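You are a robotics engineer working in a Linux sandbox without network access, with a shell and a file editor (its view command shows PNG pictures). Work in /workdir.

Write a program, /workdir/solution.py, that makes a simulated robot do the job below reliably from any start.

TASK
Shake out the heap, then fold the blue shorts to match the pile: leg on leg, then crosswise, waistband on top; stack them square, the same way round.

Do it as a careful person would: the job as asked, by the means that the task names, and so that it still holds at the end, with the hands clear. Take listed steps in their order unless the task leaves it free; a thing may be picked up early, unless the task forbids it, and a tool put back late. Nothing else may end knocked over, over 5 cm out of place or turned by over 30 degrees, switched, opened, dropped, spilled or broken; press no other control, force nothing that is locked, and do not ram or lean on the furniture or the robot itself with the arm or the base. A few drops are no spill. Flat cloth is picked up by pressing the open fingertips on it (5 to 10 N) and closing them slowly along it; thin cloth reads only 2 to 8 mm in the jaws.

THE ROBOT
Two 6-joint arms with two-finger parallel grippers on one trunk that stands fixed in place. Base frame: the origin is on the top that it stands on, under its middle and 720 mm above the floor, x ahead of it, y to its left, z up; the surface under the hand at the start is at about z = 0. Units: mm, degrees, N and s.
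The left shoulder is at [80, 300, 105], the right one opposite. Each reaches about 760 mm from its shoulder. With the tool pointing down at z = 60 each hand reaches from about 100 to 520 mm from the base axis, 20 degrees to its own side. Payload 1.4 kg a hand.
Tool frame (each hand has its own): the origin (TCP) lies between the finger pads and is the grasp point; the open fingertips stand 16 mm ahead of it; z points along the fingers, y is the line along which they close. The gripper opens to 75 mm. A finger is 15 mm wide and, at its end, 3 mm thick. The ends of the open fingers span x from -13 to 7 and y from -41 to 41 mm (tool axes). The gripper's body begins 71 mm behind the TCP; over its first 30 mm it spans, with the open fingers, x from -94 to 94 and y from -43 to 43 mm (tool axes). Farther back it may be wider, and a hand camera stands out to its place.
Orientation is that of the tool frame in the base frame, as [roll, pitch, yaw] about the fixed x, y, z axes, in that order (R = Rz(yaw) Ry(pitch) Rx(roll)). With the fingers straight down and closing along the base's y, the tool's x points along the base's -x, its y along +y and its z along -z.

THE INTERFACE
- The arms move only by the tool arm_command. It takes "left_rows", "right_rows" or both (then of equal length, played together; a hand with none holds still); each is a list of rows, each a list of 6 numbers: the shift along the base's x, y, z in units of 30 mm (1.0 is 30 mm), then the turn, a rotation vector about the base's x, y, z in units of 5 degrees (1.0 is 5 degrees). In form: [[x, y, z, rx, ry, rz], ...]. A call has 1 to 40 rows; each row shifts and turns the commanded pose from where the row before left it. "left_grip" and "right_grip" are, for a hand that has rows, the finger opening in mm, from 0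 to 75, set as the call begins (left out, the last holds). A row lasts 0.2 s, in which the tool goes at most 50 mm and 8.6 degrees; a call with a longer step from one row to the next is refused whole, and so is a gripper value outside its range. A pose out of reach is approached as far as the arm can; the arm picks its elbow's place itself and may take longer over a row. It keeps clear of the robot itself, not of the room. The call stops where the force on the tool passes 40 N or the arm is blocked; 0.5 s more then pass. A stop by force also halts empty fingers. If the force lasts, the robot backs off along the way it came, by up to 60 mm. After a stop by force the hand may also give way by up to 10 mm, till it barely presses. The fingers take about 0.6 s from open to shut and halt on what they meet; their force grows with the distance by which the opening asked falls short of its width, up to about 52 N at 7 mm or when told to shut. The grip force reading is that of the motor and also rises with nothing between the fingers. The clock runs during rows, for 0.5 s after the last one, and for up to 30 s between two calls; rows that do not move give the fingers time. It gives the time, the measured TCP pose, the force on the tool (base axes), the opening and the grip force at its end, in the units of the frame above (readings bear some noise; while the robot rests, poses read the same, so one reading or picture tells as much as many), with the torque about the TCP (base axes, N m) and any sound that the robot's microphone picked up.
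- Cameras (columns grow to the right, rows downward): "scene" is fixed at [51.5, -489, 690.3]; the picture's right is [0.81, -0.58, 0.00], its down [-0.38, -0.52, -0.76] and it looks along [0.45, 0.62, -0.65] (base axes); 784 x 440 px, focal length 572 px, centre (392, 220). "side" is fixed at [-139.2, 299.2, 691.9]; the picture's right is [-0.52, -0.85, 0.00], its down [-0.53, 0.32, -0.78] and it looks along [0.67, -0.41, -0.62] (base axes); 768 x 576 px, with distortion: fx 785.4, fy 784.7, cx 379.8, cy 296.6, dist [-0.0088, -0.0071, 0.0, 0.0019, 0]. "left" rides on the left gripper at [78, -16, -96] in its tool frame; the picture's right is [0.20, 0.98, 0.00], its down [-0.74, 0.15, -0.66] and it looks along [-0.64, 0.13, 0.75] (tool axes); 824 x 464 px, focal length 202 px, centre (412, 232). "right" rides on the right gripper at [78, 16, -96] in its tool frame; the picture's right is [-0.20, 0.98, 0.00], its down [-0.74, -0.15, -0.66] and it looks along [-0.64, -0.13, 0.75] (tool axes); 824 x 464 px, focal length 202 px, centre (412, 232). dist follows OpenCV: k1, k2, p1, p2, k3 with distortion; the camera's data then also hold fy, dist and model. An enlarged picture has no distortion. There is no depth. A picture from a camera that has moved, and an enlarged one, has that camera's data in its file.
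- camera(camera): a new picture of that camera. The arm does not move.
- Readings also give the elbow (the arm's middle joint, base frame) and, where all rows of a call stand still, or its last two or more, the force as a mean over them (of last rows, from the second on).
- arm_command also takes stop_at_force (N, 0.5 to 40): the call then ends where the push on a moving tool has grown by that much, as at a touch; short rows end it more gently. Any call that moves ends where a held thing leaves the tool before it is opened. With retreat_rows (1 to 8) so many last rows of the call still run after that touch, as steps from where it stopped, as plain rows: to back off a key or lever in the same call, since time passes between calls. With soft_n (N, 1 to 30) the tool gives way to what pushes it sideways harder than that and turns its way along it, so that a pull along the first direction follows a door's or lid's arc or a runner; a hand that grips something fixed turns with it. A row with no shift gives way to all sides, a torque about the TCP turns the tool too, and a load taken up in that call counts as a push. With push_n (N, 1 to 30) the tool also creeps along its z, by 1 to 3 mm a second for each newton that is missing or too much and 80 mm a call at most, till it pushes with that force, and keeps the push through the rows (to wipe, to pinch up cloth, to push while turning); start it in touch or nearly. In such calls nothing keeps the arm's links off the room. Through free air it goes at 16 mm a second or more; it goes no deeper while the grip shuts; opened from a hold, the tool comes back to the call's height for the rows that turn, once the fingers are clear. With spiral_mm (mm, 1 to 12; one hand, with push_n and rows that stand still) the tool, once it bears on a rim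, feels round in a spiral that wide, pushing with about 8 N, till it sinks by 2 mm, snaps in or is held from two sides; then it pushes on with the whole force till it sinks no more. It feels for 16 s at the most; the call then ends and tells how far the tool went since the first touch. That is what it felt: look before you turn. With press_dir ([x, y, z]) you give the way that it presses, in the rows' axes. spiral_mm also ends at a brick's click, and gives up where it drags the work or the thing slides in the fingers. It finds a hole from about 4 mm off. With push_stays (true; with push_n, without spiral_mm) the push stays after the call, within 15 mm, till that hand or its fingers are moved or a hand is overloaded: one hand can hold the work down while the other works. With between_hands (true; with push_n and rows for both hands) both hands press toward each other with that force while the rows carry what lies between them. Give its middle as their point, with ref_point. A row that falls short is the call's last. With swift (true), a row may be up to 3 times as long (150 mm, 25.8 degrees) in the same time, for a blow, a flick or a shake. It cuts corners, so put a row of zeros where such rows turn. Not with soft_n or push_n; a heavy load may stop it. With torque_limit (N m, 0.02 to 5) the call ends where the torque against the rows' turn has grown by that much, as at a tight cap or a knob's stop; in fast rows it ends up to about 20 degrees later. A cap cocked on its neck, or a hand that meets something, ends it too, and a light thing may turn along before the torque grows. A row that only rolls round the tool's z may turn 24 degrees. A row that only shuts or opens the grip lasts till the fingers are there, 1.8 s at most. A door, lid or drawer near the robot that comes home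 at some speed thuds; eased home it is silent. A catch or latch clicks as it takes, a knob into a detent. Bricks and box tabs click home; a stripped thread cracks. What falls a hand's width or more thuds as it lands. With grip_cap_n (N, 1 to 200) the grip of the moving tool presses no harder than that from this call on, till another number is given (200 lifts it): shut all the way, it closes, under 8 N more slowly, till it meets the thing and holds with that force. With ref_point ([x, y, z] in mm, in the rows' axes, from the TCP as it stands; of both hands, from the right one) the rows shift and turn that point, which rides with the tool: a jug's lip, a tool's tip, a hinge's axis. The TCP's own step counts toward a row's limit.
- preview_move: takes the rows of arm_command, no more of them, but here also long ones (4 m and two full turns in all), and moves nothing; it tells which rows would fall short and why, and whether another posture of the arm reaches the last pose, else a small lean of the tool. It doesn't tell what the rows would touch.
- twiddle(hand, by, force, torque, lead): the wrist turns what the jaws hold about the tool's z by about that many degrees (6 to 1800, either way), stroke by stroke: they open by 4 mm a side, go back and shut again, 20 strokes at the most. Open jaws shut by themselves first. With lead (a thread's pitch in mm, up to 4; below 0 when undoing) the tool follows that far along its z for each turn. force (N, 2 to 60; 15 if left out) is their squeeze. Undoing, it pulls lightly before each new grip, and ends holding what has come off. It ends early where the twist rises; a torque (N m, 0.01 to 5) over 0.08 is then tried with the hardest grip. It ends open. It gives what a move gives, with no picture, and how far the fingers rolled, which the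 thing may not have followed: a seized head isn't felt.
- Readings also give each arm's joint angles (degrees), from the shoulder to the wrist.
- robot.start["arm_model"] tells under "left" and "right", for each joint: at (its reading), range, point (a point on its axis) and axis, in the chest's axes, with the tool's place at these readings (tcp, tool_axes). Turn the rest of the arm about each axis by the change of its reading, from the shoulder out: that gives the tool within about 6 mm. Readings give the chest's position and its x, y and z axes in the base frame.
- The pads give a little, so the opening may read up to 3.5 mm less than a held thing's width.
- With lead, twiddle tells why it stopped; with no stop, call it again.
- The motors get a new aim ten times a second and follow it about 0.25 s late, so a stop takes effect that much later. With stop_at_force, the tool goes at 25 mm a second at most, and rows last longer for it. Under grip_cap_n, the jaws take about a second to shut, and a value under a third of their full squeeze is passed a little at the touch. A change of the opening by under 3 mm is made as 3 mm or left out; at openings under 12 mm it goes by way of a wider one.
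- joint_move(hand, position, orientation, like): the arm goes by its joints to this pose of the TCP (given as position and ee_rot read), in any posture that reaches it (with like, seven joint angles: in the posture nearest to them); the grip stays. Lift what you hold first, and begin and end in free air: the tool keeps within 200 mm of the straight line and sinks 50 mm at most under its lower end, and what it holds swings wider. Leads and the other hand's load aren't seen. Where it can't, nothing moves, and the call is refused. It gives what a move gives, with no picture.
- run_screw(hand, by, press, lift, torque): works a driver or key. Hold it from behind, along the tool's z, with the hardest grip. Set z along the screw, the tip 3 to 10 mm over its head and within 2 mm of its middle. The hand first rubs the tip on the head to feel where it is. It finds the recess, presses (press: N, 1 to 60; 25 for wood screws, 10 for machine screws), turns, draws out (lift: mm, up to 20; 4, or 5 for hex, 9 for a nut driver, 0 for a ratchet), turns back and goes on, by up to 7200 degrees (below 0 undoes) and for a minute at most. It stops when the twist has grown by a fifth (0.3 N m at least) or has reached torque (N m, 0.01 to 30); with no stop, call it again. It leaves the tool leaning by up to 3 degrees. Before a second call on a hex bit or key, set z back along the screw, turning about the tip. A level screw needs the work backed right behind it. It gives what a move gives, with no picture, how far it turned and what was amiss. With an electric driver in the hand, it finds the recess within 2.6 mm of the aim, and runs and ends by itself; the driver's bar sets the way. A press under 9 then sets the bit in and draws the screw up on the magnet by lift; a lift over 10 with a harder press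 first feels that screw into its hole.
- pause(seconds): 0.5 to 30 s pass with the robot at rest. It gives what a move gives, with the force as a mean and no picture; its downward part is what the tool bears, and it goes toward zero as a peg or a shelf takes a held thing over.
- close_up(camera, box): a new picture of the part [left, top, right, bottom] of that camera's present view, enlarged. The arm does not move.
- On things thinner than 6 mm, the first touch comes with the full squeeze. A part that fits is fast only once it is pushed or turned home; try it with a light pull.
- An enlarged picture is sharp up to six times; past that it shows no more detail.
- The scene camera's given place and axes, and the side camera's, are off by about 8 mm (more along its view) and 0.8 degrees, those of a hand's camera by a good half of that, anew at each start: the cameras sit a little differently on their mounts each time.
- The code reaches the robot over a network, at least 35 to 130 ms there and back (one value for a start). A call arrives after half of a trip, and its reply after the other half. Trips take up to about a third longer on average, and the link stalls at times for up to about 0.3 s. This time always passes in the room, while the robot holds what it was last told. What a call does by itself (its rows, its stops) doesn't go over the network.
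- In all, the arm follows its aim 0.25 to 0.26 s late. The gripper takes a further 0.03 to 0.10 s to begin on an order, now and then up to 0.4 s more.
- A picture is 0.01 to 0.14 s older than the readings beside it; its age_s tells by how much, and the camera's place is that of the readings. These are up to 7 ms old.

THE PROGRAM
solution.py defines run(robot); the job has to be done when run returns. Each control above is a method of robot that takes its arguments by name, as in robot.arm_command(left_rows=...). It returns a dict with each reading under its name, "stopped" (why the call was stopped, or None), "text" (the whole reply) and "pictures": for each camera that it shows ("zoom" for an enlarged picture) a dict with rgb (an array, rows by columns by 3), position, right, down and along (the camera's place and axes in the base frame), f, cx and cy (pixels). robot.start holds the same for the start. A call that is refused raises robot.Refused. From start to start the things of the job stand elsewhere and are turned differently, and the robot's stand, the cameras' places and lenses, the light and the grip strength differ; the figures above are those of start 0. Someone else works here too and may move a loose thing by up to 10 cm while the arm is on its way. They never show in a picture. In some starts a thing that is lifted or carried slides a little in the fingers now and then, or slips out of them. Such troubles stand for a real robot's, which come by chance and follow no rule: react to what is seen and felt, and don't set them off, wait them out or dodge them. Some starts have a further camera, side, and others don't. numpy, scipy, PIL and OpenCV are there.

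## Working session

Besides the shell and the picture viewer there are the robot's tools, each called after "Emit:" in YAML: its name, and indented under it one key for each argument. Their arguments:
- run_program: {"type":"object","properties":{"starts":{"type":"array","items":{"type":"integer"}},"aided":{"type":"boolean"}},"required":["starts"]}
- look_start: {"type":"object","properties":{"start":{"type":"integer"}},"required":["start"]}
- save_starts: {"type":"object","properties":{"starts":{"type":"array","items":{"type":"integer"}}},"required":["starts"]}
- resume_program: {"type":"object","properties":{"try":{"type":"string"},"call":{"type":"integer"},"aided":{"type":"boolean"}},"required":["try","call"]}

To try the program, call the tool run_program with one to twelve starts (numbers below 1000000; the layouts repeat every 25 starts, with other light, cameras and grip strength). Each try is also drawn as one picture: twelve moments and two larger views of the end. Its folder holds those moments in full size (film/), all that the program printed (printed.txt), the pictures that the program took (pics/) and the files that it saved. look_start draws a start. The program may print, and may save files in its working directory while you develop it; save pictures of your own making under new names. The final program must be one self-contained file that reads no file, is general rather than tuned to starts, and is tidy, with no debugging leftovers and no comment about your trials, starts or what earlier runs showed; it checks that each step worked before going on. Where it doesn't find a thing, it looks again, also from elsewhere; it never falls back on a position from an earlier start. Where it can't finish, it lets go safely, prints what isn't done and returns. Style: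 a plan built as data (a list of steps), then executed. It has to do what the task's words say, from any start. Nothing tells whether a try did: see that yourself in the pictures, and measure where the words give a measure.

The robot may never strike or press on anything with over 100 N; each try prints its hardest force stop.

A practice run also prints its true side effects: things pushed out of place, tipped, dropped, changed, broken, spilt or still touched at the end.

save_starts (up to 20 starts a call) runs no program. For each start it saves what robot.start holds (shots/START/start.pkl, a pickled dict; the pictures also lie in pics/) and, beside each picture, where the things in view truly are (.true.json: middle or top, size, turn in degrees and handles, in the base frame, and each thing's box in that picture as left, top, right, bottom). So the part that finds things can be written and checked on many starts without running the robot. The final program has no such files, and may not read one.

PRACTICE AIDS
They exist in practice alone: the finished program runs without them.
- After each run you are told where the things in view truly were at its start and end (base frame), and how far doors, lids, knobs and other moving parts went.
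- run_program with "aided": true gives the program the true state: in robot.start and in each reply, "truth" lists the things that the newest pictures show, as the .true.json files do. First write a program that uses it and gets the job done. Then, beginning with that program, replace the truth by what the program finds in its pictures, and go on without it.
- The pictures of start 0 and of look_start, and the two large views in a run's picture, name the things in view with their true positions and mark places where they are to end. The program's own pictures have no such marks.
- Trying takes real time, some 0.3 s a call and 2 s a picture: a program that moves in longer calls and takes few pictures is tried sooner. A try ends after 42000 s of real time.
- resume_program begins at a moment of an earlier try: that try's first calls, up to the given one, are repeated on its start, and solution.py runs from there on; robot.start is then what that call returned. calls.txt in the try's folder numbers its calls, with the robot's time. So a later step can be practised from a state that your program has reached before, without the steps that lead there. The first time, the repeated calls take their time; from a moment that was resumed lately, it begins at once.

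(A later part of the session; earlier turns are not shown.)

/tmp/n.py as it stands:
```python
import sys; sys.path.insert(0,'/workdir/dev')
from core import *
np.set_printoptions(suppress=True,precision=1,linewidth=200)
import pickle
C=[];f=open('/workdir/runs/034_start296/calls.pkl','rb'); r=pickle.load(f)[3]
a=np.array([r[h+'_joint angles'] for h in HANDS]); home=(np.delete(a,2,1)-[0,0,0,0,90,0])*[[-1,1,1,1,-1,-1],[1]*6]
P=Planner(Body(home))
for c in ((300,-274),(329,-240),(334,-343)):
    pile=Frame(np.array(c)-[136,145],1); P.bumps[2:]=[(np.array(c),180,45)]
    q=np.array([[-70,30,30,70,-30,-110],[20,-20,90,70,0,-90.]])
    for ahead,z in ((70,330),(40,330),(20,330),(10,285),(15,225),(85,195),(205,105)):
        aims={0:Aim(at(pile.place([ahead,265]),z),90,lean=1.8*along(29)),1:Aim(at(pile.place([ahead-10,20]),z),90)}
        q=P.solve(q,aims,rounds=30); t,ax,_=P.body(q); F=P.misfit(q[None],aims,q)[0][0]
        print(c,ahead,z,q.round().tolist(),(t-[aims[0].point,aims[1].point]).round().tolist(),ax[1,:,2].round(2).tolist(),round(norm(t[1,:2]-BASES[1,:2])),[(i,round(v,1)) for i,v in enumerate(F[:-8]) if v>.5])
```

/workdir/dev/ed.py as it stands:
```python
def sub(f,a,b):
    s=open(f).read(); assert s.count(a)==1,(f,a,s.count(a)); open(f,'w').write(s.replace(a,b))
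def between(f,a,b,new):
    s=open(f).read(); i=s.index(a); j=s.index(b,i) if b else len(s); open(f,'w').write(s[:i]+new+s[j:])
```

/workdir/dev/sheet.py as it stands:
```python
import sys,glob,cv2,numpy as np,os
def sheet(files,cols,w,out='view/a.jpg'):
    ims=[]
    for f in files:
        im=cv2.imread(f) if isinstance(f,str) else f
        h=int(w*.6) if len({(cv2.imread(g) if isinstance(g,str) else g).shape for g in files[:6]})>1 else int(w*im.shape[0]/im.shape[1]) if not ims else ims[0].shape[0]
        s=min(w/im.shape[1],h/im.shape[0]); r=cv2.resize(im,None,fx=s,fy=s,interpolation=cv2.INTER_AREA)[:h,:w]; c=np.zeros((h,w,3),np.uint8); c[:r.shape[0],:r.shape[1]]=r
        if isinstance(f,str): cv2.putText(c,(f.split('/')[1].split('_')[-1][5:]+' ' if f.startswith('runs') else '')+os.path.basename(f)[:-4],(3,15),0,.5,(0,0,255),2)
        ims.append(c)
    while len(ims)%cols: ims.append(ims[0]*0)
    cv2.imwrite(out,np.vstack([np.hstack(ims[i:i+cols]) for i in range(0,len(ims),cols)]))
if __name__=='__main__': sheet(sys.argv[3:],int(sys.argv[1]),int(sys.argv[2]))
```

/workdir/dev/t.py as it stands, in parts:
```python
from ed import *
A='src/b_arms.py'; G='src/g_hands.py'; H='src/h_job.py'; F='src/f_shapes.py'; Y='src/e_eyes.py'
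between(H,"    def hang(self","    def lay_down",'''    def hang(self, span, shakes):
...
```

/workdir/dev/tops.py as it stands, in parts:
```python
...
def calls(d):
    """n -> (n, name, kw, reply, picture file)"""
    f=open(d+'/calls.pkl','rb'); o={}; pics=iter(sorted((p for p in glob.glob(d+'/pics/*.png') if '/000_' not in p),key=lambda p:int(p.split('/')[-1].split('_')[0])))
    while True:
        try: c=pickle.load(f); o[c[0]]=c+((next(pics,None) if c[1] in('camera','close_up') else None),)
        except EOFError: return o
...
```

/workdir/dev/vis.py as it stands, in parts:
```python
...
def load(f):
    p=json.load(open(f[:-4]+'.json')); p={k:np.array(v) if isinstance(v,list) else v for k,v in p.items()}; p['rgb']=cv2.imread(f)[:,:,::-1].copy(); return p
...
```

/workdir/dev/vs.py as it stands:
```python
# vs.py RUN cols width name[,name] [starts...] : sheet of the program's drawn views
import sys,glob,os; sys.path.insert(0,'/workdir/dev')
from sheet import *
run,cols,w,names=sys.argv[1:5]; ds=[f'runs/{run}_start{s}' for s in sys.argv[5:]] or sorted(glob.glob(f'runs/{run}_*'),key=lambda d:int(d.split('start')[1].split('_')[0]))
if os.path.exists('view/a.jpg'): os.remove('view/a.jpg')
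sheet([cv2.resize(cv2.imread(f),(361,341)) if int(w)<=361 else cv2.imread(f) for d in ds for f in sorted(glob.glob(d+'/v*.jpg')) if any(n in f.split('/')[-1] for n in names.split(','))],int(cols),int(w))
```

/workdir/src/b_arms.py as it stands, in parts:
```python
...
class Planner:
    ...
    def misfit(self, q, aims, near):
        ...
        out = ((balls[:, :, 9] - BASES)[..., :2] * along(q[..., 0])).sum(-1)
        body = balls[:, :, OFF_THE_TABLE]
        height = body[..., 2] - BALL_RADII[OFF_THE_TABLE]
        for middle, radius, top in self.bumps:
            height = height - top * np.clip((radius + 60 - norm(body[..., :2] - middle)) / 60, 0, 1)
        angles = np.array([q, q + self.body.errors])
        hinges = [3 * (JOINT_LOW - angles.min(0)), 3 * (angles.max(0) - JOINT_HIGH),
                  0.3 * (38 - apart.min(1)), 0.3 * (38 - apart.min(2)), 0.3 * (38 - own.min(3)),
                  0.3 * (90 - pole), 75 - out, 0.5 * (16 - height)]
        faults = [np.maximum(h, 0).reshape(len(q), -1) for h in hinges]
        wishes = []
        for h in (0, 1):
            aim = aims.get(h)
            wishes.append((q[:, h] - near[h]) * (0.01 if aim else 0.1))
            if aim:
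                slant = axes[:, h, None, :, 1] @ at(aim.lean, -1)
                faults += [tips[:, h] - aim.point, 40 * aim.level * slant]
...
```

```bash
cd /workdir; cp -r src old/src_034; python3 - <<'E'
import sys; sys.path.insert(0,'dev')
from ed import *
sub('src/b_arms.py','0.3 * (90 - pole), 75 - out, 0.5','0.3 * (90 - pole), 38 - out, 0.05 * (75 - out), 0.5')
E
python3 /tmp/n.py | sed 's/np.float64//g; s/\.0\([],]\)/\1/g' | head -14; grep -h "short by\|STOP" runs/03[04]_start*/log.txt | cut -c1-250 | head -20; grep -v "camera\|close_up" runs/034_start288/log.txt | cut -c1-200 | sed -n 7,40p
```

```text
(300, -274) 70 330 [[-77, 24, 36, 82, -33, -115], [-3, -38, 90, 85, 15, -74]] [[0, 0, -0], [0, -0, -0]] [0.64, -0.3, -0.7] 191 []
(300, -274) 40 330 [[-77, 24, 34, 85, -22, -115], [-19, -39, 86, 85, 6, -47]] [[0, 0, -0], [0, -0, -0]] [0.67, -0.33, -0.66] 166 [(129, (1.4))]
(300, -274) 20 330 [[-77, 23, 36, 85, -16, -115], [-37, -39, 84, 85, 2, -9]] [[0, 0, -0], [0, -0, -0]] [0.6, -0.48, -0.64] 151 [(129, (1.9))]
(300, -274) 10 285 [[-77, 23, 43, 85, -14, -115], [-34, -42, 94, 85, 3, -18]] [[0, 0, -0], [0, -0, -0]] [0.54, -0.43, -0.73] 143 [(129, (1.4))]
(300, -274) 15 225 [[-75, 27, 48, 85, -10, -115], [-27, -40, 105, 85, 5, -34]] [[0, 0, -0], [0, -0, -0]] [0.4, -0.29, -0.87] 147 []
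(300, -274) 85 195 [[-71, 32, 47, 83, -22, -115], [-20, -17, 99, 85, 1, -38]] [[0, 0, -0], [0, 0, -0]] [0.21, -0.1, -0.97] 204 []
(300, -274) 205 105 [[-66, 48, 45, 74, -45, -115], [-9, 12, 92, 76, 2, -67]] [[0, 0, -0], [0, 0, 0]] [-0.01, -0.03, -1] 314 []
(329, -240) 70 330 [[-77, 23, 39, 85, -44, -115], [12, -35, 90, 85, 20, -79]] [[0, 0, -0], [0, 0, -0]] [0.67, -0.2, -0.72] 203 []
(329, -240) 40 330 [[-76, 19, 42, 85, -33, -115], [-3, -39, 87, 85, 6, -60]] [[0, 0, -0], [0, -0, -0]] [0.72, -0.14, -0.68] 175 [(129, (1.2))]
(329, -240) 20 330 [[-76, 18, 43, 85, -26, -115], [-11, -40, 85, 85, 4, -33]] [[0, 0, -0], [0, -0, -0]] [0.73, -0.21, -0.65] 157 [(129, (1.8))]
(329, -240) 10 285 [[-77, 18, 49, 85, -24, -115], [-13, -43, 95, 85, 4, -32]] [[0, 0, -0], [0, -0, -0]] [0.65, -0.21, -0.73] 148 [(129, (1.3))]
(329, -240) 15 225 [[-76, 22, 56, 84, -25, -115], [-12, -38, 104, 85, 3, -33]] [[0, 0, 0], [0, -0, -0]] [0.45, -0.16, -0.88] 152 []
(329, -240) 85 195 [[-71, 28, 55, 81, -33, -115], [-8, -13, 96, 85, 2, -37]] [[0, 0, -0], [-0, 0, -0]] [0.2, -0.07, -0.98] 217 []
(329, -240) 205 105 [[-63, 45, 52, 71, -47, -115], [-2, 13, 91, 73, 2, -71]] [[0, 0, -0], [-0, 0, -0]] [0.05, -0.04, -1] 333 []
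#27 t=32.4 real=652 cpu=0.00 1  L[236. 331.  24.] F[-2. -1.  1.] w6.2/36 R[232. 216.  46.] F[1. 1. 2.] w49.9/0 n[309 326   2]  right hand out of reach, approached as far as the arm can: row 1 (row 1: the arm would meet the other arm; short by 3.0 mm 
#28 t=33.3 real=686 cpu=0.08 6  L[236. 331.  23.] F[-1. -2.  1.] w6.2/35 R[232. 217.  46.] F[0. 1. 2.] w49.9/0 n[309 326   2]  right hand out of reach, approached as far as the arm can: row 1 (row 1: the arm would meet the other arm; short by 14.0 mm
#29 t=34.1 real=712 cpu=0.00 5  L[236. 332.  24.] F[-2. -2.  2.] w6.2/35 R[232. 217.  46.] F[0. 0. 2.] w49.9/0 n[310 327   2]  right hand out of reach, approached as far as the arm can: row 1 (row 1: the arm would meet the other arm; short by 28.0 mm
#30 t=34.9 real=745 cpu=0.00 4  L[242. 335.  25.] F[-2. -2.  1.] w6.2/35 R[232. 217.  46.] F[1. 1. 1.] w49.9/0 n[314 329   2]  right hand out of reach, approached as far as the arm can: row 1 (row 1: the arm would meet the other arm; short by 40.0 mm
#31 t=35.7 real=772 cpu=0.00 4  L[242. 336.  25.] F[-2. -2.  0.] w6.2/36 R[232. 217.  46.] F[0. 0. 1.] w49.9/0 n[314 329   2]  right hand out of reach, approached as far as the arm can: row 1 (row 1: the arm would meet the other arm; short by 25.0 mm
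#32 t=36.4 real=798 cpu=0.00 3  L[245. 337.  26.] F[-1. -2. -0.] w6.2/35 R[232. 217.  45.] F[-0.  0. -1.] w49.9/0 n[317 330   3]  right hand out of reach, approached as far as the arm can: row 1 (row 1: the arm would meet the other arm; short by 29.0
#33 t=37.2 real=825 cpu=0.00 2  L[246. 337.  27.] F[-2. -2.  1.] w6.2/35 R[232. 217.  45.] F[-0.  1.  1.] w49.9/0 n[318 331   3]  right hand out of reach, approached as far as the arm can: row 1 (row 1: the arm would meet the other arm; short by 33.0
#34 t=37.9 real=854 cpu=0.00 2 {'grip_cap_n': 70, 'right_grip': 0} L[248. 338.  28.] F[-1. -1.  0.] w6.2/36 R[232. 218.  46.] F[-2. -4. -0.] w2.5/58 n[320 331   3]  right hand out of reach, approached as far as the arm can: row 1 (row 1: the arm woul
#35 t=38.6 real=881 cpu=0.00 2 {'grip_cap_n': 200} L[248. 338.  28.] F[-1. -1. -0.] w6.2/35 R[232. 218.  46.] F[-0. -4.  0.] w2.5/58 n[320 331   3]  right hand out of reach, approached as far as the arm can: row 1 (row 1: the arm would meet the other
#36 t=39.7 real=920 cpu=0.09 7  L[248. 338.  28.] F[-0. -1.  0.] w6.2/36 R[231. 219.  37.] F[-1. -3.  8.] w2.5/58 n[320 331   3]  right hand out of reach, approached as far as the arm can: row 2 (row 2: the arm would meet the robot's body; short by 6
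#37 t=40.9 real=964 cpu=0.00 5  L[243. 336.  25.] F[1. 0. 0.] w6.2/35 R[233. 219.  39.] F[-1. -3.  0.] w2.5/58 n[316 330   2]  right hand out of reach, approached as far as the arm can: row 3 (row 3: the arm would meet the other arm; short by 4.0 mm 
#105 t=192.7 real=4019 cpu=0.00 1 {'left_grip': 30, 'right_grip': 30} L[ 280. -200.  354.] F[ 0. -1. -0.] w29.9/0 R[ 249. -424.  348.] F[ 0.  0. -1.] w30.1/0 n[ 165 -450    2]  left hand out of reach, approached as far as the arm can: row 1 (row 1: t
#126 t=237.6 real=4627 cpu=0.00 1 {'left_grip': 30, 'right_grip': 30} L[ 285. -190.  360.] F[ 1. -1. -0.] w29.7/0 R[ 278. -419.  351.] F[-1.  1.  0.] w30.3/0 n[ 207 -415    2]  left hand out of reach, approached as far as the arm can: row 1 (row 1: j
#91 t=146.4 real=2445 cpu=0.00 1  L[211.  50.  42.] F[-1. -0.  0.] w59.9/0 R[435.  86.  53.] F[-2. -1. -1.] w75.0/0 n[168  67   2] STOP stopped in row 1 (right hand): the arm was blocked; the commanded pose is now the measured one stops so far: 1 sto
#100 t=165.3 real=2854 cpu=0.46 27 {'swift': True} L[447. 286. 366.] F[-1. -1. -3.] w4.1/50 R[482. -73. 433.] F[-0.  1. -4.] w4.6/50 n[434 318 371]  right hand out of reach, approached as far as the arm can: row 5 (row 5: joint 4, 6 at its end (1 is 
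#25 t=32.3 real=730 cpu=0.05 10  L[127. 234.  45.] F[0. 2. 3.] w44.8/0 R[ 293. -428.  274.] F[ 1. -0. -0.] w75.1/0 n[189 294   2]  left hand out of reach, approached as far as the arm can: row 4 (row 4: the arm would meet the robot's body; short by 5
#26 t=33.1 real=762 cpu=0.00 6  L[127. 234.  46.] F[1. 2. 4.] w44.8/0 R[ 293. -428.  274.] F[ 1. -0.  2.] w75.1/0 n[189 294   2]  left hand out of reach, approached as far as the arm can: row 1 (row 1: the arm would meet the robot's body; short by 7.
#27 t=33.9 real=792 cpu=0.00 5  L[126. 234.  46.] F[1. 2. 3.] w44.8/0 R[ 293. -429.  274.] F[ 1. -1.  0.] w75.1/0 n[189 294   2]  left hand out of reach, approached as far as the arm can: row 1 (row 1: the arm would meet the robot's body; short by 9.
#28 t=35.4 real=837 cpu=0.07 14 {'swift': True, 'left_grip': 75, 'right_grip': 75} L[127. 238.  57.] F[2. 2. 7.] w74.0/0 R[ 294. -428.  274.] F[ 1. -0.  2.] w75.1/0 n[189 294   2]  left hand out of reach, approached as far as the arm can: row 1 (row 
#76 t=128.1 real=2307 cpu=0.05 6  L[225. 165.  22.] F[-4.  2. 12.] w59.8/0 R[421. 207.  24.] F[-2. -3. 11.] w74.9/0 n[188 173   3]  left hand out of reach, approached as far as the arm can: row 6 (row 6: the arm would meet the robot's body; short by 
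pile Frame(origin=array([ 526.7, -302.9]), angle=np.float64(47.30309721028422)) 0.9520419632821281
pinch 3.5 [[-22.0, -4.0, 140.0, 57.0, 8.0, -26.0], [-30.0, -10.0, 80.0, 80.0, 0.0, 0.0]] {0: (array([158., 216.,   0.]), 6, 8)}
#15 t=16.8 real=70 cpu=0.36 11 {'swift': True, 'left_grip': 38.0} L[144. 205.  71.] F[ 0. -0.  1.] w38.1/0 R[ 294. -427.  275.] F[ 1. -1.  1.] w75.1/0 n[192 292   1] 
#17 t=19.1 real=129 cpu=0.05 8  L[151. 213.  44.] F[-1. -1.  1.] w38.1/0 R[ 293. -428.  275.] F[ 1. -0.  2.] w75.1/0 n[192 293   1] 
#18 t=19.9 real=157 cpu=0.00 1  L[152. 211.  40.] F[-0.  1.  2.] w38.1/0 R[ 293. -428.  275.] F[1. 1. 1.] w75.1/0 n[192 293   1] 
#19 t=21.6 real=229 cpu=0.04 5  L[158. 214.  20.] F[ 2. -0. 16.] w38.1/0 R[ 293. -428.  275.] F[2. 0. 2.] w75.1/0 n[192 294   1] 
#20 t=24.6 real=345 cpu=0.00 1 {'grip_cap_n': 25, 'left_grip': 0} L[157. 220.  20.] F[-0.  2. 18.] w6.2/26 R[ 293. -428.  274.] F[1. 0. 0.] w75.1/0 n[186 288   1] 
#21 t=25.4 real=376 cpu=0.00 1 {'grip_cap_n': 200, 'left_grip': 0} L[157. 220.  20.] F[ 1.  2. 18.] w6.2/26 R[ 293. -428.  274.] F[0. 0. 2.] w75.1/0 n[186 288   1] 
TRY 7 {0: (1.5, 38, 6.2, array([-3.2,  6. ,  4.8]))}
#22 t=26.9 real=464 cpu=0.02 2  L[157. 222.  25.] F[-2. -0.  2.] w5.1/56 R[ 293. -428.  274.] F[ 1. -1.  0.] w75.1/0 n[187 289   2] 
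#23 t=29.4 real=593 cpu=0.05 9  L[126. 234.  26.] F[ 1. -1.  4.] w4.9/56 R[ 293. -428.  274.] F[1. 0. 1.] w75.1/0 n[186 297   4] 
pinch 299.0 [[-75.0, 10.0, 137.0, 71.0, -24.0, -53.0], [55.0, 71.0, 32.0, 85.0, -37.0, 56.0]] {1: (array([216., 166.,   0.]), 49, -3)}
TROUBLE shake out the heap the cloth is out of reach
#24 t=30.9 real=657 cpu=0.54 1 {'left_grip': 45} L[125. 236.  26.] F[ 1. -1.  2.] w44.8/0 R[ 293. -428.  274.] F[1. 0. 1.] w75.1/0 n[187 298   2] 
#25 t=32.3 real=730 cpu=0.05 10  L[127. 234.  45.] F[0. 2. 3.] w44.8/0 R[ 293. -428.  274.] F[ 1. -0. -0.] w75.1/0 n[189 294   2]  left hand out of reach, approached as far as the arm can: row 4 (row 
#26 t=33.1 real=762 cpu=0.00 6  L[127. 234.  46.] F[1. 2. 4.] w44.8/0 R[ 293. -428.  274.] F[ 1. -0.  2.] w75.1/0 n[189 294   2]  left hand out of reach, approached as far as the arm can: row 1 (row 1
#27 t=33.9 real=792 cpu=0.00 5  L[126. 234.  46.] F[1. 2. 3.] w44.8/0 R[ 293. -429.  274.] F[ 1. -1.  0.] w75.1/0 n[189 294   2]  left hand out of reach, approached as far as the arm can: row 1 (row 1
#28 t=35.4 real=837 cpu=0.07 14 {'swift': True, 'left_grip': 75, 'right_grip': 75} L[127. 238.  57.] F[2. 2. 7.] w74.0/0 R[ 294. -428.  274.] F[ 1. -0.  2.] w75.1/0 n[189 294   2]  left hand out of re
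#29 t=38.6 real=885 cpu=0.00 13 {'swift': True, 'left_grip': 75, 'right_grip': 75} L[250. 173. 468.] F[0. 0. 0.] w74.8/0 R[ 413. -299.  402.] F[-1.  0. -2.] w75.1/0 n[188 293   2] 
#30 t=39.5 real=888 cpu=0.00 1  L[250. 173. 469.] F[-0.  0.  0.] w74.8/0 R[ 414. -299.  403.] F[-0.  1. -2.] w75.1/0 n[188 293   2] 
pinch 0.1 [[-74.0, -9.0, 143.0, 53.0, -13.0, 51.0], [-30.0, -10.0, 80.0, 80.0, 0.0, 0.0]] {0: (array([174., 203.,   0.]), -124, -123)}
#35 t=44.9 real=905 cpu=0.27 17 {'swift': True, 'left_grip': 38.0} L[150. 166.  63.] F[ 1. -0.  1.] w37.8/0 R[ 294. -428.  276.] F[ 1. -1.  2.] w75.1/0 n[188 293   2] 
#37 t=46.2 real=918 cpu=0.03 3  L[156. 174.  32.] F[-0.  1.  1.] w37.8/0 R[ 293. -429.  276.] F[1. 0. 2.] w75.1/0 n[188 293   2] 
#38 t=47.0 real=943 cpu=0.00 1  L[162. 176.  36.] F[-0. -1.  1.] w37.8/0 R[ 293. -429.  276.] F[1. 0. 1.] w75.1/0 n[188 293   2] 
#39 t=47.9 real=975 cpu=0.00 1  L[163. 180.  39.] F[ 0. -1.  0.] w37.8/0 R[ 293. -429.  276.] F[ 1. -0.  0.] w75.1/0 n[188 293   2] 
#40 t=49.5 real=1049 cpu=0.03 5  L[167. 185.  22.] F[-4. -1. 14.] w37.5/0 R[ 293. -429.  276.] F[1. 0. 2.] w75.1/0 n[189 296   2] 
#41 t=55.1 real=1227 cpu=0.00 1 {'grip_cap_n': 25, 'left_grip': 0} L[174. 180.  21.] F[ 0. -2. 13.] w0.0/2 R[ 292. -429.  276.] F[ 1. -0.  2.] w75.1/0 n[188 295   2] 
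#42 t=55.9 real=1247 cpu=0.00 1 {'grip_cap_n': 200, 'left_grip': 0} L[174. 180.  21.] F[-0. -2. 13.] w0.0/2 R[ 292. -429.  275.] F[0. 0. 2.] w75.1/0 n[188 295   2] 
TRY 7 {0: (1.5, 38, 0.0, array([ 9.3, -8.2,  5.1]))}
#43 t=57.1 real=1284 cpu=0.00 1 {'left_grip': 38.0} L[170. 188.  20.] F[-4. -1. 12.] w37.5/0 R[ 292. -429.  275.] F[-0.  0.  0.] w75.1/0 n[192 295   2] 
#44 t=58.2 real=1319 cpu=0.01 3  L[170. 187.  19.] F[-3. -0. 19.] w37.5/0 R[ 292. -430.  275.] F[ 0. -1.  0.] w75.1/0 n[192 295   2] 
#45 t=61.4 real=1413 cpu=0.00 1 {'grip_cap_n': 25, 'left_grip': 0} L[175. 182.  19.] F[-1. -2. 16.] w2.4/23 R[ 292. -430.  275.] F[ 0. -0.  0.] w75.1/0 n[192 295   2] 
#46 t=62.7 real=1452 cpu=0.00 1 {'grip_cap_n': 200, 'left_grip': 0} L[175. 182.  19.] F[-1. -0. 16.] w2.2/56 R[ 292. -430.  275.] F[ 0. -0.  1.] w75.1/0 n[192 295   2] 
TRY 4 {0: (1.5, 38, 2.2, array([ 9.8, -6.4,  3.6]))}
```

```bash
cd /workdir; grep -c "out of reach, app" runs/02[5-7]_*/log.txt runs/03[04]_*/log.txt | grep -v ":0"; grep -v "camera\|close_up" runs/034_start276/log.txt | sed -n 8,32p | sed 's/out of reach, approached as far as the arm can//' | cut -c1-250; grep -h "out of reach, app" runs/034_start2[89][^8]/log.txt runs/034_start298/log.txt| cut -c1-400; for d in runs/034_*; do echo -n "${d#runs/034_start} "; grep "^pinch" $d/log.txt | awk '{printf "%s ",$2}'; echo; done; python3 dev/vs.py 034 4 400 heap,first 276 288 296 294
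```

```text
runs/027_start227/log.txt:10
runs/030_start252/log.txt:11
runs/030_start253/log.txt:1
runs/030_start255/log.txt:1
runs/034_start287/log.txt:1
runs/034_start288/log.txt:4
runs/034_start292/log.txt:6
runs/034_start294/log.txt:1
pinch 0.1 [[4.0, -12.0, 140.0, 47.0, 12.0, 59.0], [-30.0, -10.0, 80.0, 80.0, 0.0, 0.0]] {0: (array([257., 311.,   0.]), -56, -56)}
#15 t=17.2 real=62 cpu=0.37 12 {'swift': True, 'left_grip': 38.0} L[240. 330.  72.] F[-0. -1.  1.] w38.2/0 R[ 292. -426.  274.] F[ 1. -0.  2.] w74.9/0 n[339 304   1] 
#17 t=18.6 real=69 cpu=0.04 3  L[247. 324.  43.] F[-1.  0.  0.] w38.2/0 R[ 291. -429.  275.] F[ 1. -0.  2.] w74.9/0 n[339 304   1] 
#18 t=19.4 real=87 cpu=0.00 1  L[250. 321.  39.] F[-0.  1.  1.] w38.2/0 R[ 291. -429.  275.] F[ 2. -0.  1.] w74.9/0 n[339 304   1] 
#19 t=21.0 real=138 cpu=0.03 5  L[247. 315.  17.] F[-2.  1. 17.] w37.8/0 R[ 291. -429.  275.] F[2. 0. 1.] w74.9/0 n[339 304   1] 
#20 t=24.2 real=234 cpu=0.00 1 {'grip_cap_n': 25, 'left_grip': 0} L[258. 318.  16.] F[-2.  2. 14.] w5.0/28 R[ 291. -429.  274.] F[ 0. -0.  2.] w74.9/0 n[342 304   2] 
#21 t=25.5 real=269 cpu=0.00 1 {'grip_cap_n': 200, 'left_grip': 0} L[258. 318.  16.] F[-1.  2. 14.] w4.7/51 R[ 291. -429.  274.] F[1. 1. 2.] w74.9/0 n[342 304   2] 
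TRY 7 {0: (1.5, 38, 4.7, array([5.7, 5. , 2.9]))}
#22 t=26.5 real=297 cpu=0.01 2  L[258. 320.  22.] F[-1. -0. -0.] w4.7/51 R[ 291. -429.  274.] F[ 0. -0.  1.] w74.9/0 n[342 304   2] 
#23 t=27.9 real=341 cpu=0.05 4  L[273. 354.  27.] F[-1. -2. -0.] w4.7/51 R[ 291. -429.  274.] F[ 1. -0.  2.] w74.9/0 n[351 315   2] 
pinch 6.1 [[12.0, 6.0, 121.0, 62.0, 11.0, 67.0], [63.0, 67.0, 30.0, 75.0, -12.0, 103.0]] {1: (array([237., 235.,   0.]), -18, -37)}
#24 t=31.4 real=472 cpu=0.22 13 {'swift': True, 'right_grip': 50.0} L[273. 352.  27.] F[-1. -1.  0.] w4.7/51 R[227. 231.  66.] F[-1. -1. -0.] w50.0/0 n[350 316   2] 
#25 t=33.1 real=526 cpu=0.05 5  L[275. 352.  29.] F[ 1. -0. -0.] w4.7/51 R[238. 232.  58.] F[-1. -0.  1.] w50.0/0 n[351 317   2] 
#26 t=33.9 real=554 cpu=0.00 1  L[275. 353.  28.] F[1. 0. 0.] w4.7/51 R[233. 234.  42.] F[-0. -0.  4.] w50.0/0 n[351 317   2] 
#27 t=34.7 real=585 cpu=0.00 1  L[275. 353.  28.] F[ 2.  0. -0.] w4.7/52 R[236. 235.  38.] F[-3. -4.  3.] w50.0/0 n[351 318   2] 
#28 t=36.8 real=696 cpu=0.10 7  L[277. 357.  29.] F[ 1. -1. -0.] w4.7/52 R[238. 235.  21.] F[-3. -3. 13.] w50.0/0 n[352 319   2] 
#29 t=39.8 real=832 cpu=0.00 1 {'grip_cap_n': 25, 'right_grip': 0} L[277. 357.  29.] F[-1.  0.  1.] w5.0/28 R[239. 237.  19.] F[-3. -1. 12.] w6.8/34 n[353 320   2] 
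#30 t=40.6 real=861 cpu=0.00 1 {'grip_cap_n': 200, 'right_grip': 0} L[277. 357.  29.] F[-0. -1. -0.] w4.7/51 R[238. 237.  19.] F[-2. -3. 12.] w6.8/34 n[353 320   2] 
TRY 7 {1: (1.5, 50, 6.8, array([-4.6,  7.5,  5.8]))}
#31 t=42.5 real=973 cpu=0.06 4  L[274. 355.  27.] F[-1. -0.  0.] w4.7/51 R[239. 239.  40.] F[ 1.  1. -0.] w3.2/51 n[352 320   3] 
#32 t=46.4 real=1113 cpu=0.17 15 {'swift': True} L[399. 268. 528.] F[ 2. -9. -1.] w4.3/51 R[386.  58. 527.] F[ 0. 11.  2.] w2.9/51 n[381 232 460] 
#33 t=49.5 real=1193 cpu=0.04 12 {'swift': True} L[402. 271. 528.] F[ -1. -11.  -3.] w4.3/51 R[387.  57. 530.] F[-0. 12. -1.] w2.9/52 n[374 235 465] 
span 290 197
#34 t=56.1 real=1369 cpu=0.46 28 {'swift': True} L[205. 226.  35.] F[ 0. -1.  2.] w4.3/51 R[201.  34.  32.] F[2. 3. 1.] w2.9/51 n[253 211   1] 
#35 t=57.4 real=1410 cpu=0.03 3  L[192. 190.  34.] F[-1.  1.  1.] w4.3/51 R[207.  23.  60.] F[ 2.  2. -0.] w2.9/51 n[243 193   1] 
#100 t=165.3 real=2854 cpu=0.46 27 {'swift': True} L[447. 286. 366.] F[-1. -1. -3.] w4.1/50 R[482. -73. 433.] F[-0.  1. -4.] w4.6/50 n[434 318 371]  right hand out of reach, approached as far as the arm can: row 5 (row 5: joint 4, 6 at its end (1 is at the shoulder); short by 13.0 mm and 0.0 degrees) stops so far: 1
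#76 t=128.1 real=2307 cpu=0.05 6  L[225. 165.  22.] F[-4.  2. 12.] w59.8/0 R[421. 207.  24.] F[-2. -3. 11.] w74.9/0 n[188 173   3]  left hand out of reach, approached as far as the arm can: row 6 (row 6: the arm would meet the robot's body; short by 5.0 mm and 1.0 degrees)
#77 t=129.6 real=2338 cpu=0.00 1 {'grip_cap_n': 25, 'left_grip': 0, 'right_grip': 0} L[227. 161.  22.] F[-2.  1. 10.] w27.6/2 R[423. 207.  24.] F[-2. -2. 11.] w42.0/2 n[191 171  23]  left hand out of reach, approached as far as the arm can: row 1 (row 1: the arm would meet the robot's body; short by 5.0 mm and 1.0 degrees)
#78 t=130.5 real=2358 cpu=0.00 1 {'grip_cap_n': 200, 'left_grip': 0, 'right_grip': 0} L[229. 159.  24.] F[-1.  1.  8.] w4.9/32 R[423. 207.  24.] F[-3. -1.  9.] w5.6/13 n[195 170  30]  left hand out of reach, approached as far as the arm can: row 1 (row 1: the arm would meet the robot's body; short by 5.0 mm and 1.0 degrees)
#79 t=131.3 real=2380 cpu=0.05 5  L[229. 159.  24.] F[-2.  0.  9.] w4.9/31 R[423. 207.  25.] F[-2. -3.  6.] w3.8/51 n[195 169  30]  left hand out of reach, approached as far as the arm can: row 1 (row 1: the arm would meet the robot's body; short by 7.0 mm and 3.0 degrees)
#80 t=132.2 real=2403 cpu=0.00 4  L[229. 159.  24.] F[-0. -0.  9.] w4.9/32 R[422. 209.  26.] F[-0. -1.  4.] w3.8/52 n[195 169  30]  left hand out of reach, approached as far as the arm can: row 1 (row 1: the arm would meet the robot's body; short by 8.0 mm and 2.0 degrees)
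#81 t=133.0 real=2424 cpu=0.00 3  L[229. 159.  24.] F[-2. -0.  9.] w4.9/31 R[420. 208.  28.] F[1. 2. 3.] w3.8/51 n[195 169  30]  left hand out of reach, approached as far as the arm can: row 1 (row 1: the arm would meet the robot's body; short by 14.0 mm and 3.0 degrees)
#104 t=187.8 real=3447 cpu=0.00 1 {'left_grip': 30, 'right_grip': 30} L[ 462. -231.   67.] F[-1.  1.  0.] w29.9/0 R[ 424. -453.   80.] F[ 0. -0. -1.] w30.3/0 n[ 187 -463   47]  right hand out of reach, approached as far as the arm can: row 1 (row 1: the arm can't take that pose from this posture; short by 0.0 mm and 4.0 degrees)
276 0.1 6.1 0.3 0.0 807.9 807.9 0.5 9.3 10.2 
282 0.1 0.2 0.1 7.5 12.1 
283 0.0 0.1 0.1 0.1 4.7 13.9 
287 0.0 0.4 0.1 0.0 6.0 13.0 
288 3.5 299.0 0.1 452.5 81.0 4495.8 4495.8 4495.8 
289 0.1 0.2 0.1 0.1 4.6 10.3 
290 0.0 0.2 0.1 7.2 11.0 
292 0.1 6.1 0.5 19.2 32.8 
294 0.1 1.0 0.0 6.5 12.5 
295 0.0 0.9 12.0 0.0 9.2 11.3 
296 0.5 0.3 0.0 0.0 6.2 9.7 
298 0.0 0.1 0.2 0.0 6.1 9.8 
```

View /workdir/view/a.jpg

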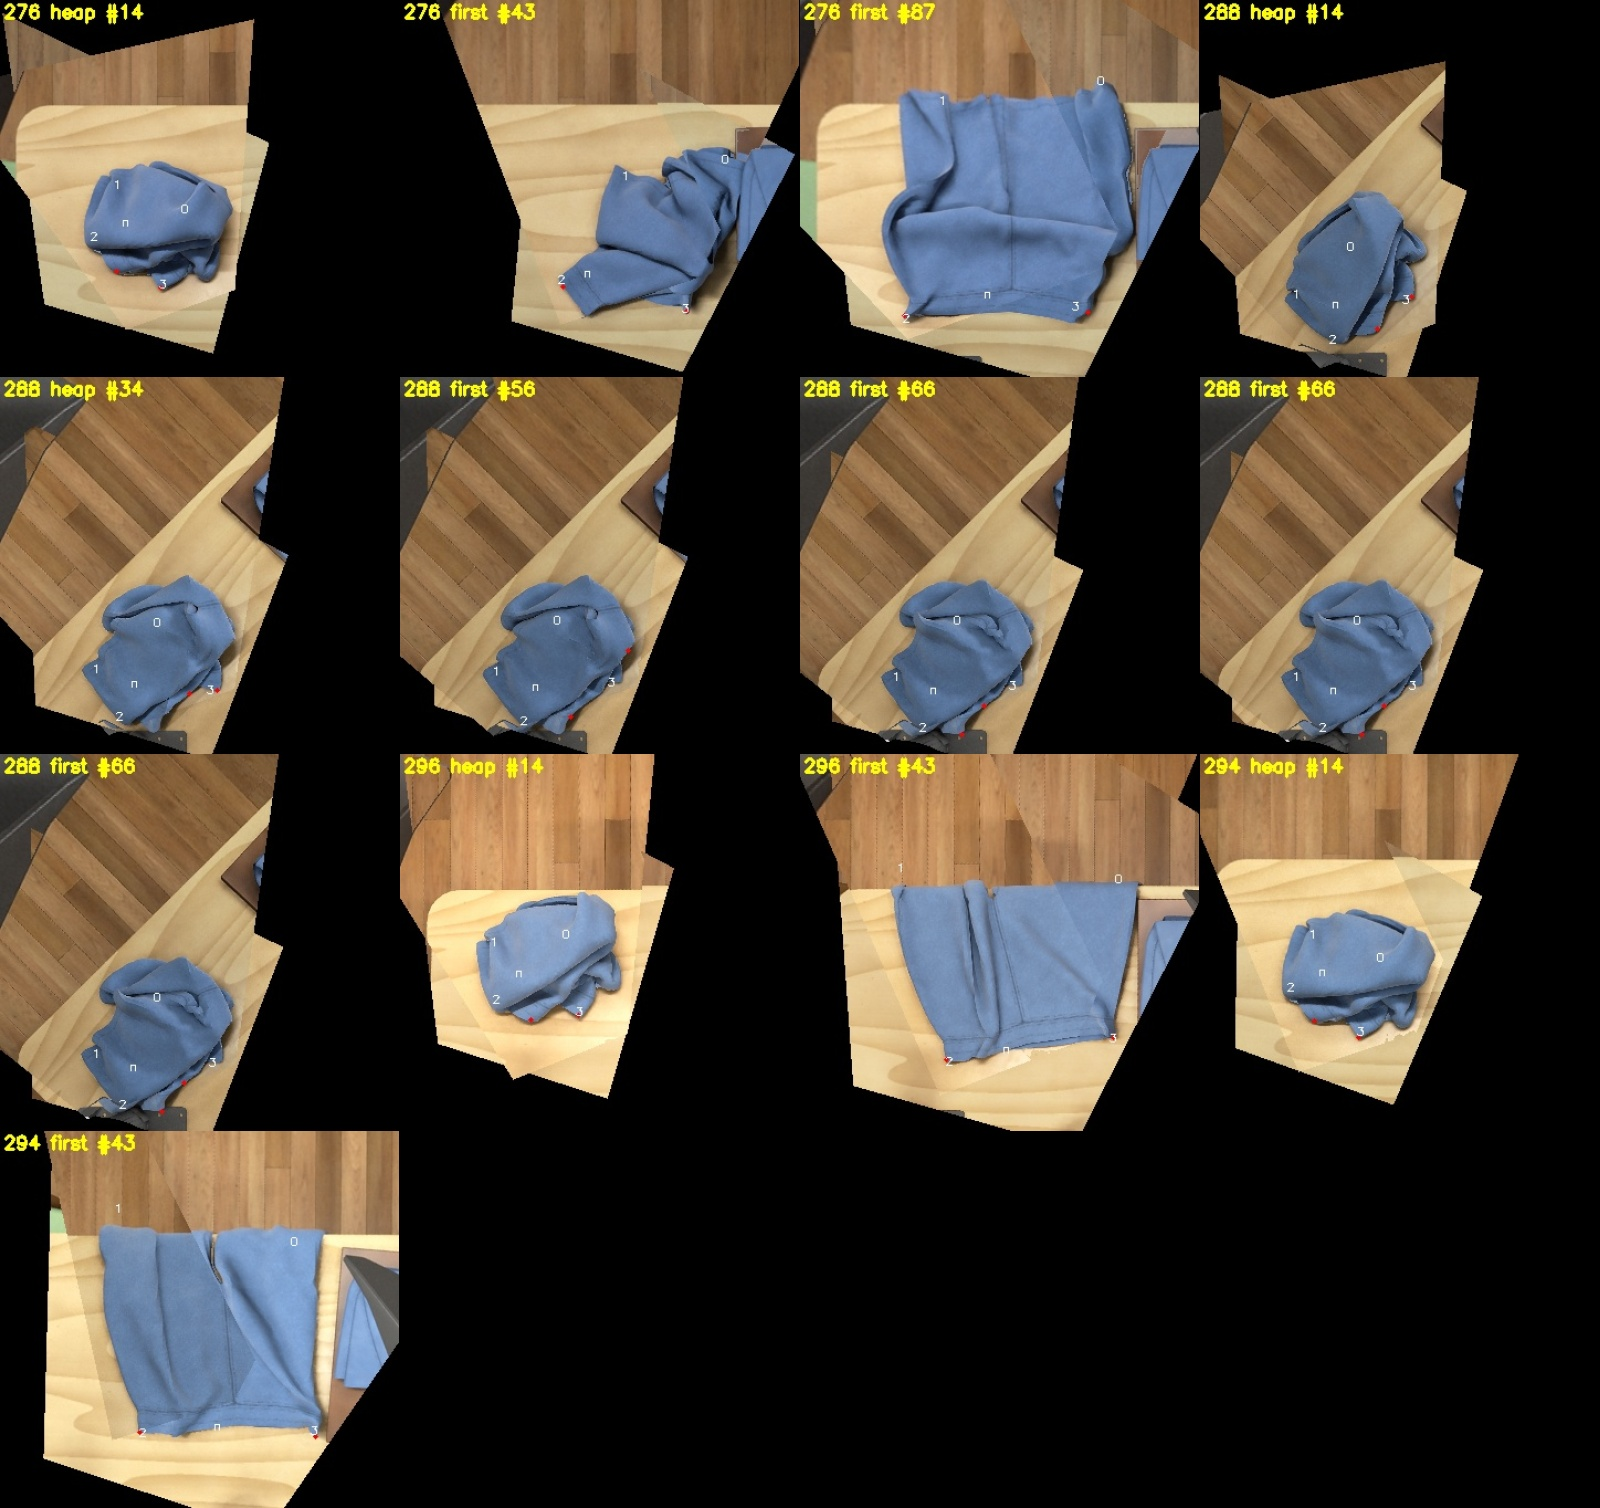

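```bash
cd /workdir; python3 - <<'E'
import cv2,sys,numpy as np; sys.path.insert(0,'dev')
from sheet import *
ims=[cv2.imread(f'runs/034_start{s}/film.png') for s in (289,290,294,298)]; print(ims[0].shape)
H=ims[0].shape[0]
cv2.imwrite('view/a.jpg',np.vstack([im[-int(H*.4):] for im in ims[:3]]))
E
python3 - <<'E'
import pickle
f=open('/workdir/runs/034_start289/calls.pkl','rb'); T=None
while True:
    try: r=pickle.load(f)
    except EOFError: break
    if r[3].get('truth'): T=r[3]['truth']
for t in T: print(t)
E
```

```text
(1000, 1280, 3)
{'name': 'blue shorts', 'centre': [353.0, -330.0, 54.0], 'corners': [[284.0, -166.0, 43.0], [199.0, -445.0, 54.0], [448.0, -461.0, 74.0], [471.0, -185.0, 52.0]], 'top_z': 102.0, 'own_corners': [[282.0, -180.0, 44.0], [318.0, -153.0, 44.0], [223.0, -284.0, 96.0], [239.0, -305.0, 43.0]], 'lies_open': 0.29, 'neck': [199.0, -435.0, 56.0]}
{'name': 'folded shorts', 'centre': [346.0, -314.0, 34.0], 'size': [317.0, 278.0, 16.0], 'yaw': 92.0, 'tilt': 0, 'foot_top_z': [26.0, 42.0]}
{'name': 'folded shorts', 'centre': [365.0, -311.0, 18.0], 'size': [317.0, 278.0, 16.0], 'yaw': 89.0, 'tilt': 0, 'foot_top_z': [7.0, 28.0]}
{'name': 'clothes board', 'centre': [350.0, -318.0, 5.0], 'size': [330.0, 350.0, 10.0], 'yaw': 90.0, 'tilt': 0, 'foot_top_z': [0.0, 10.0]}
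{'name': 'clay pot', 'centre': [350.0, -780.0, 43.0], 'size': [268.0, 218.0, 86.0], 'yaw': 90.0, 'tilt': 0, 'foot_top_z': [0.0, 86.0]}
```

View /workdir/view/a.jpg

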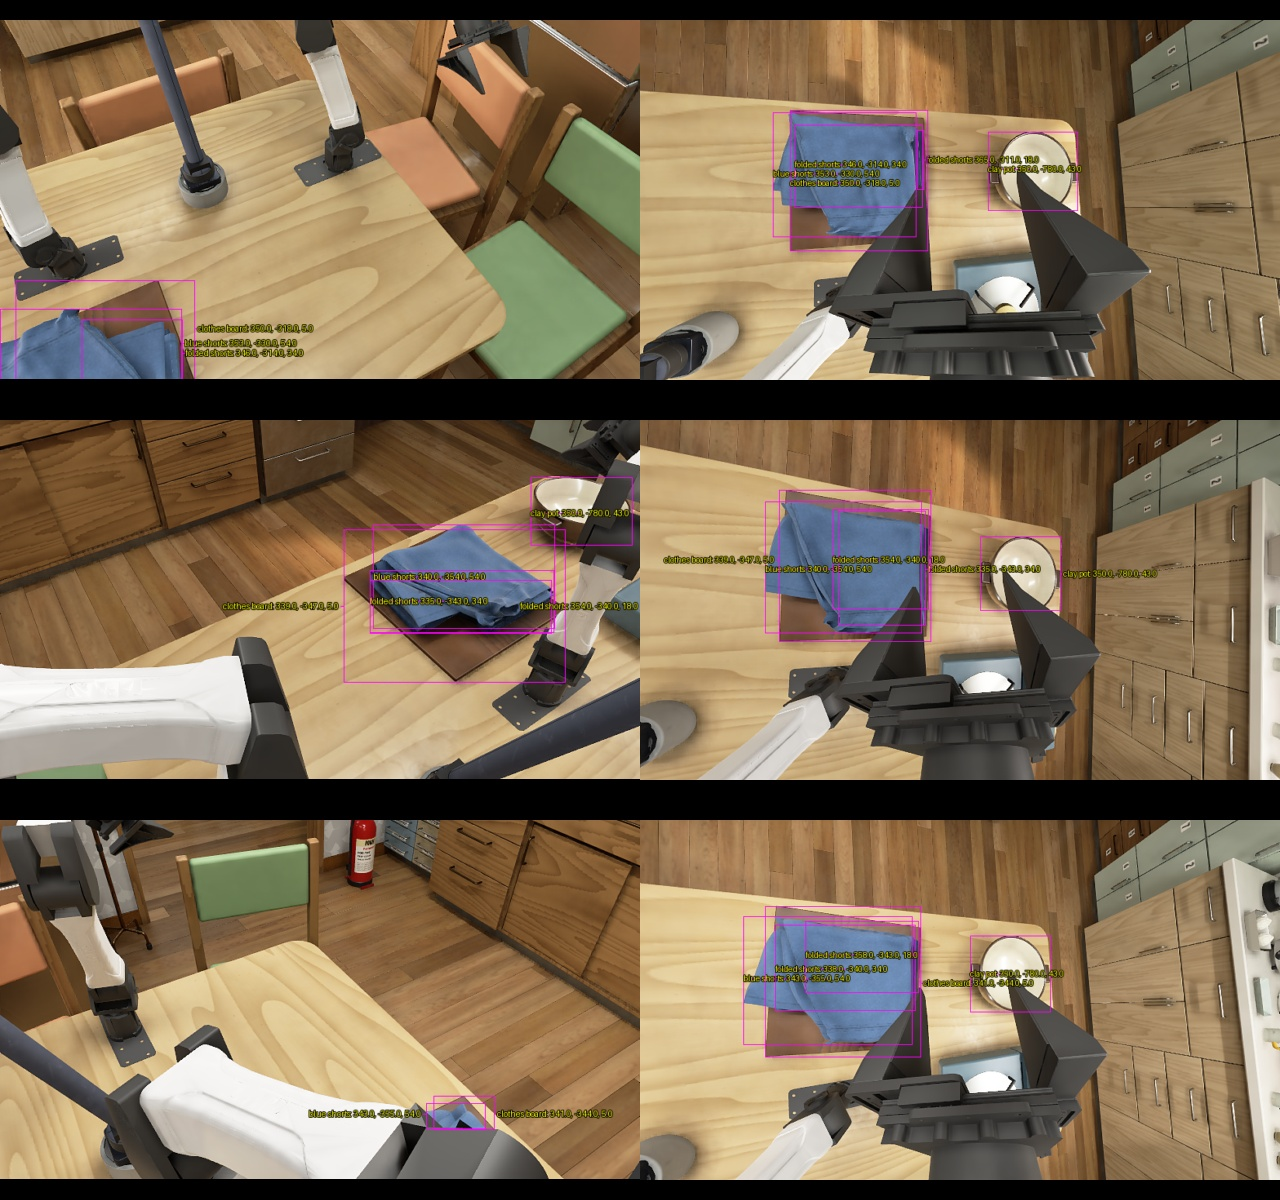

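```bash
cd /workdir; python3 - <<'E'
import cv2,sys,numpy as np
a=cv2.imread('runs/034_start290/film.png')[600+90:600+290,330:600]; b=cv2.imread('runs/034_start289/film.png')[600+270:600+380,0:220]
a=cv2.resize(a,None,fx=3,fy=3,interpolation=cv2.INTER_CUBIC); b=cv2.resize(b,None,fx=3,fy=3,interpolation=cv2.INTER_CUBIC)
c=np.zeros((600,1480,3),np.uint8); c[:,:810]=a; c[:330,815:815+660]=b; cv2.imwrite('view/a.jpg',c)
E
for d in runs/034_*; do echo -n "${d#runs/034_start} "; grep "camera left" $d/log.txt | python3 -c "
import sys,re
last=None
for l in sys.stdin:
    m=re.search(r'\(\[\[.*\)',l)
    if m:
        t=eval(m.group(0)); k=(t[0][2][2],t[0][3][2],int(t[2]))
        if not last or max(abs(a-b) for a,b in zip(k,last))>3: print(k,end=' ')
        last=k
print()"; done
```

```text
276 (5, 2, 115) (7, 1, 76) (12, 1, 58) (12, 1, 53) (27, 29, 38) (59, 72, 108) 
282 (5, 2, 115) (6, 6, 34) (17, 9, 55) (16, 6, 31) (76, 55, 92) 
283 (5, 2, 115) (5, 5, 45) (12, 1, 56) (35, 17, 42) (80, 47, 88) 
287 (5, 2, 115) (6, 11, 50) (11, 14, 47) (52, 9, 56) (51, 42, 105) 
288 (5, 2, 115) (5, 2, 96) (6, 1, 76) (5, 2, 72) 
289 (5, 2, 115) (5, 4, 36) (20, 7, 53) (49, 15, 55) (96, 43, 102) 
290 (5, 2, 115) (5, 3, 38) (14, 4, 53) (48, 17, 49) (91, 58, 92) 
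292 (5, 2, 115) (4, 8, 56) (10, 2, 34) (62, 45, 93) 
294 (5, 2, 115) (6, 10, 37) (18, 12, 61) (22, 3, 41) (88, 46, 95) 
295 (5, 2, 115) (6, 3, 51) (3, 1, 55) (26, 2, 40) (62, 48, 91) 
296 (5, 2, 115) (6, 11, 37) (15, 9, 39) (15, 10, 33) (29, 9, 38) (72, 44, 100) 
298 (5, 2, 115) (4, 2, 40) (3, 1, 52) (38, 24, 47) (70, 54, 91) 
```

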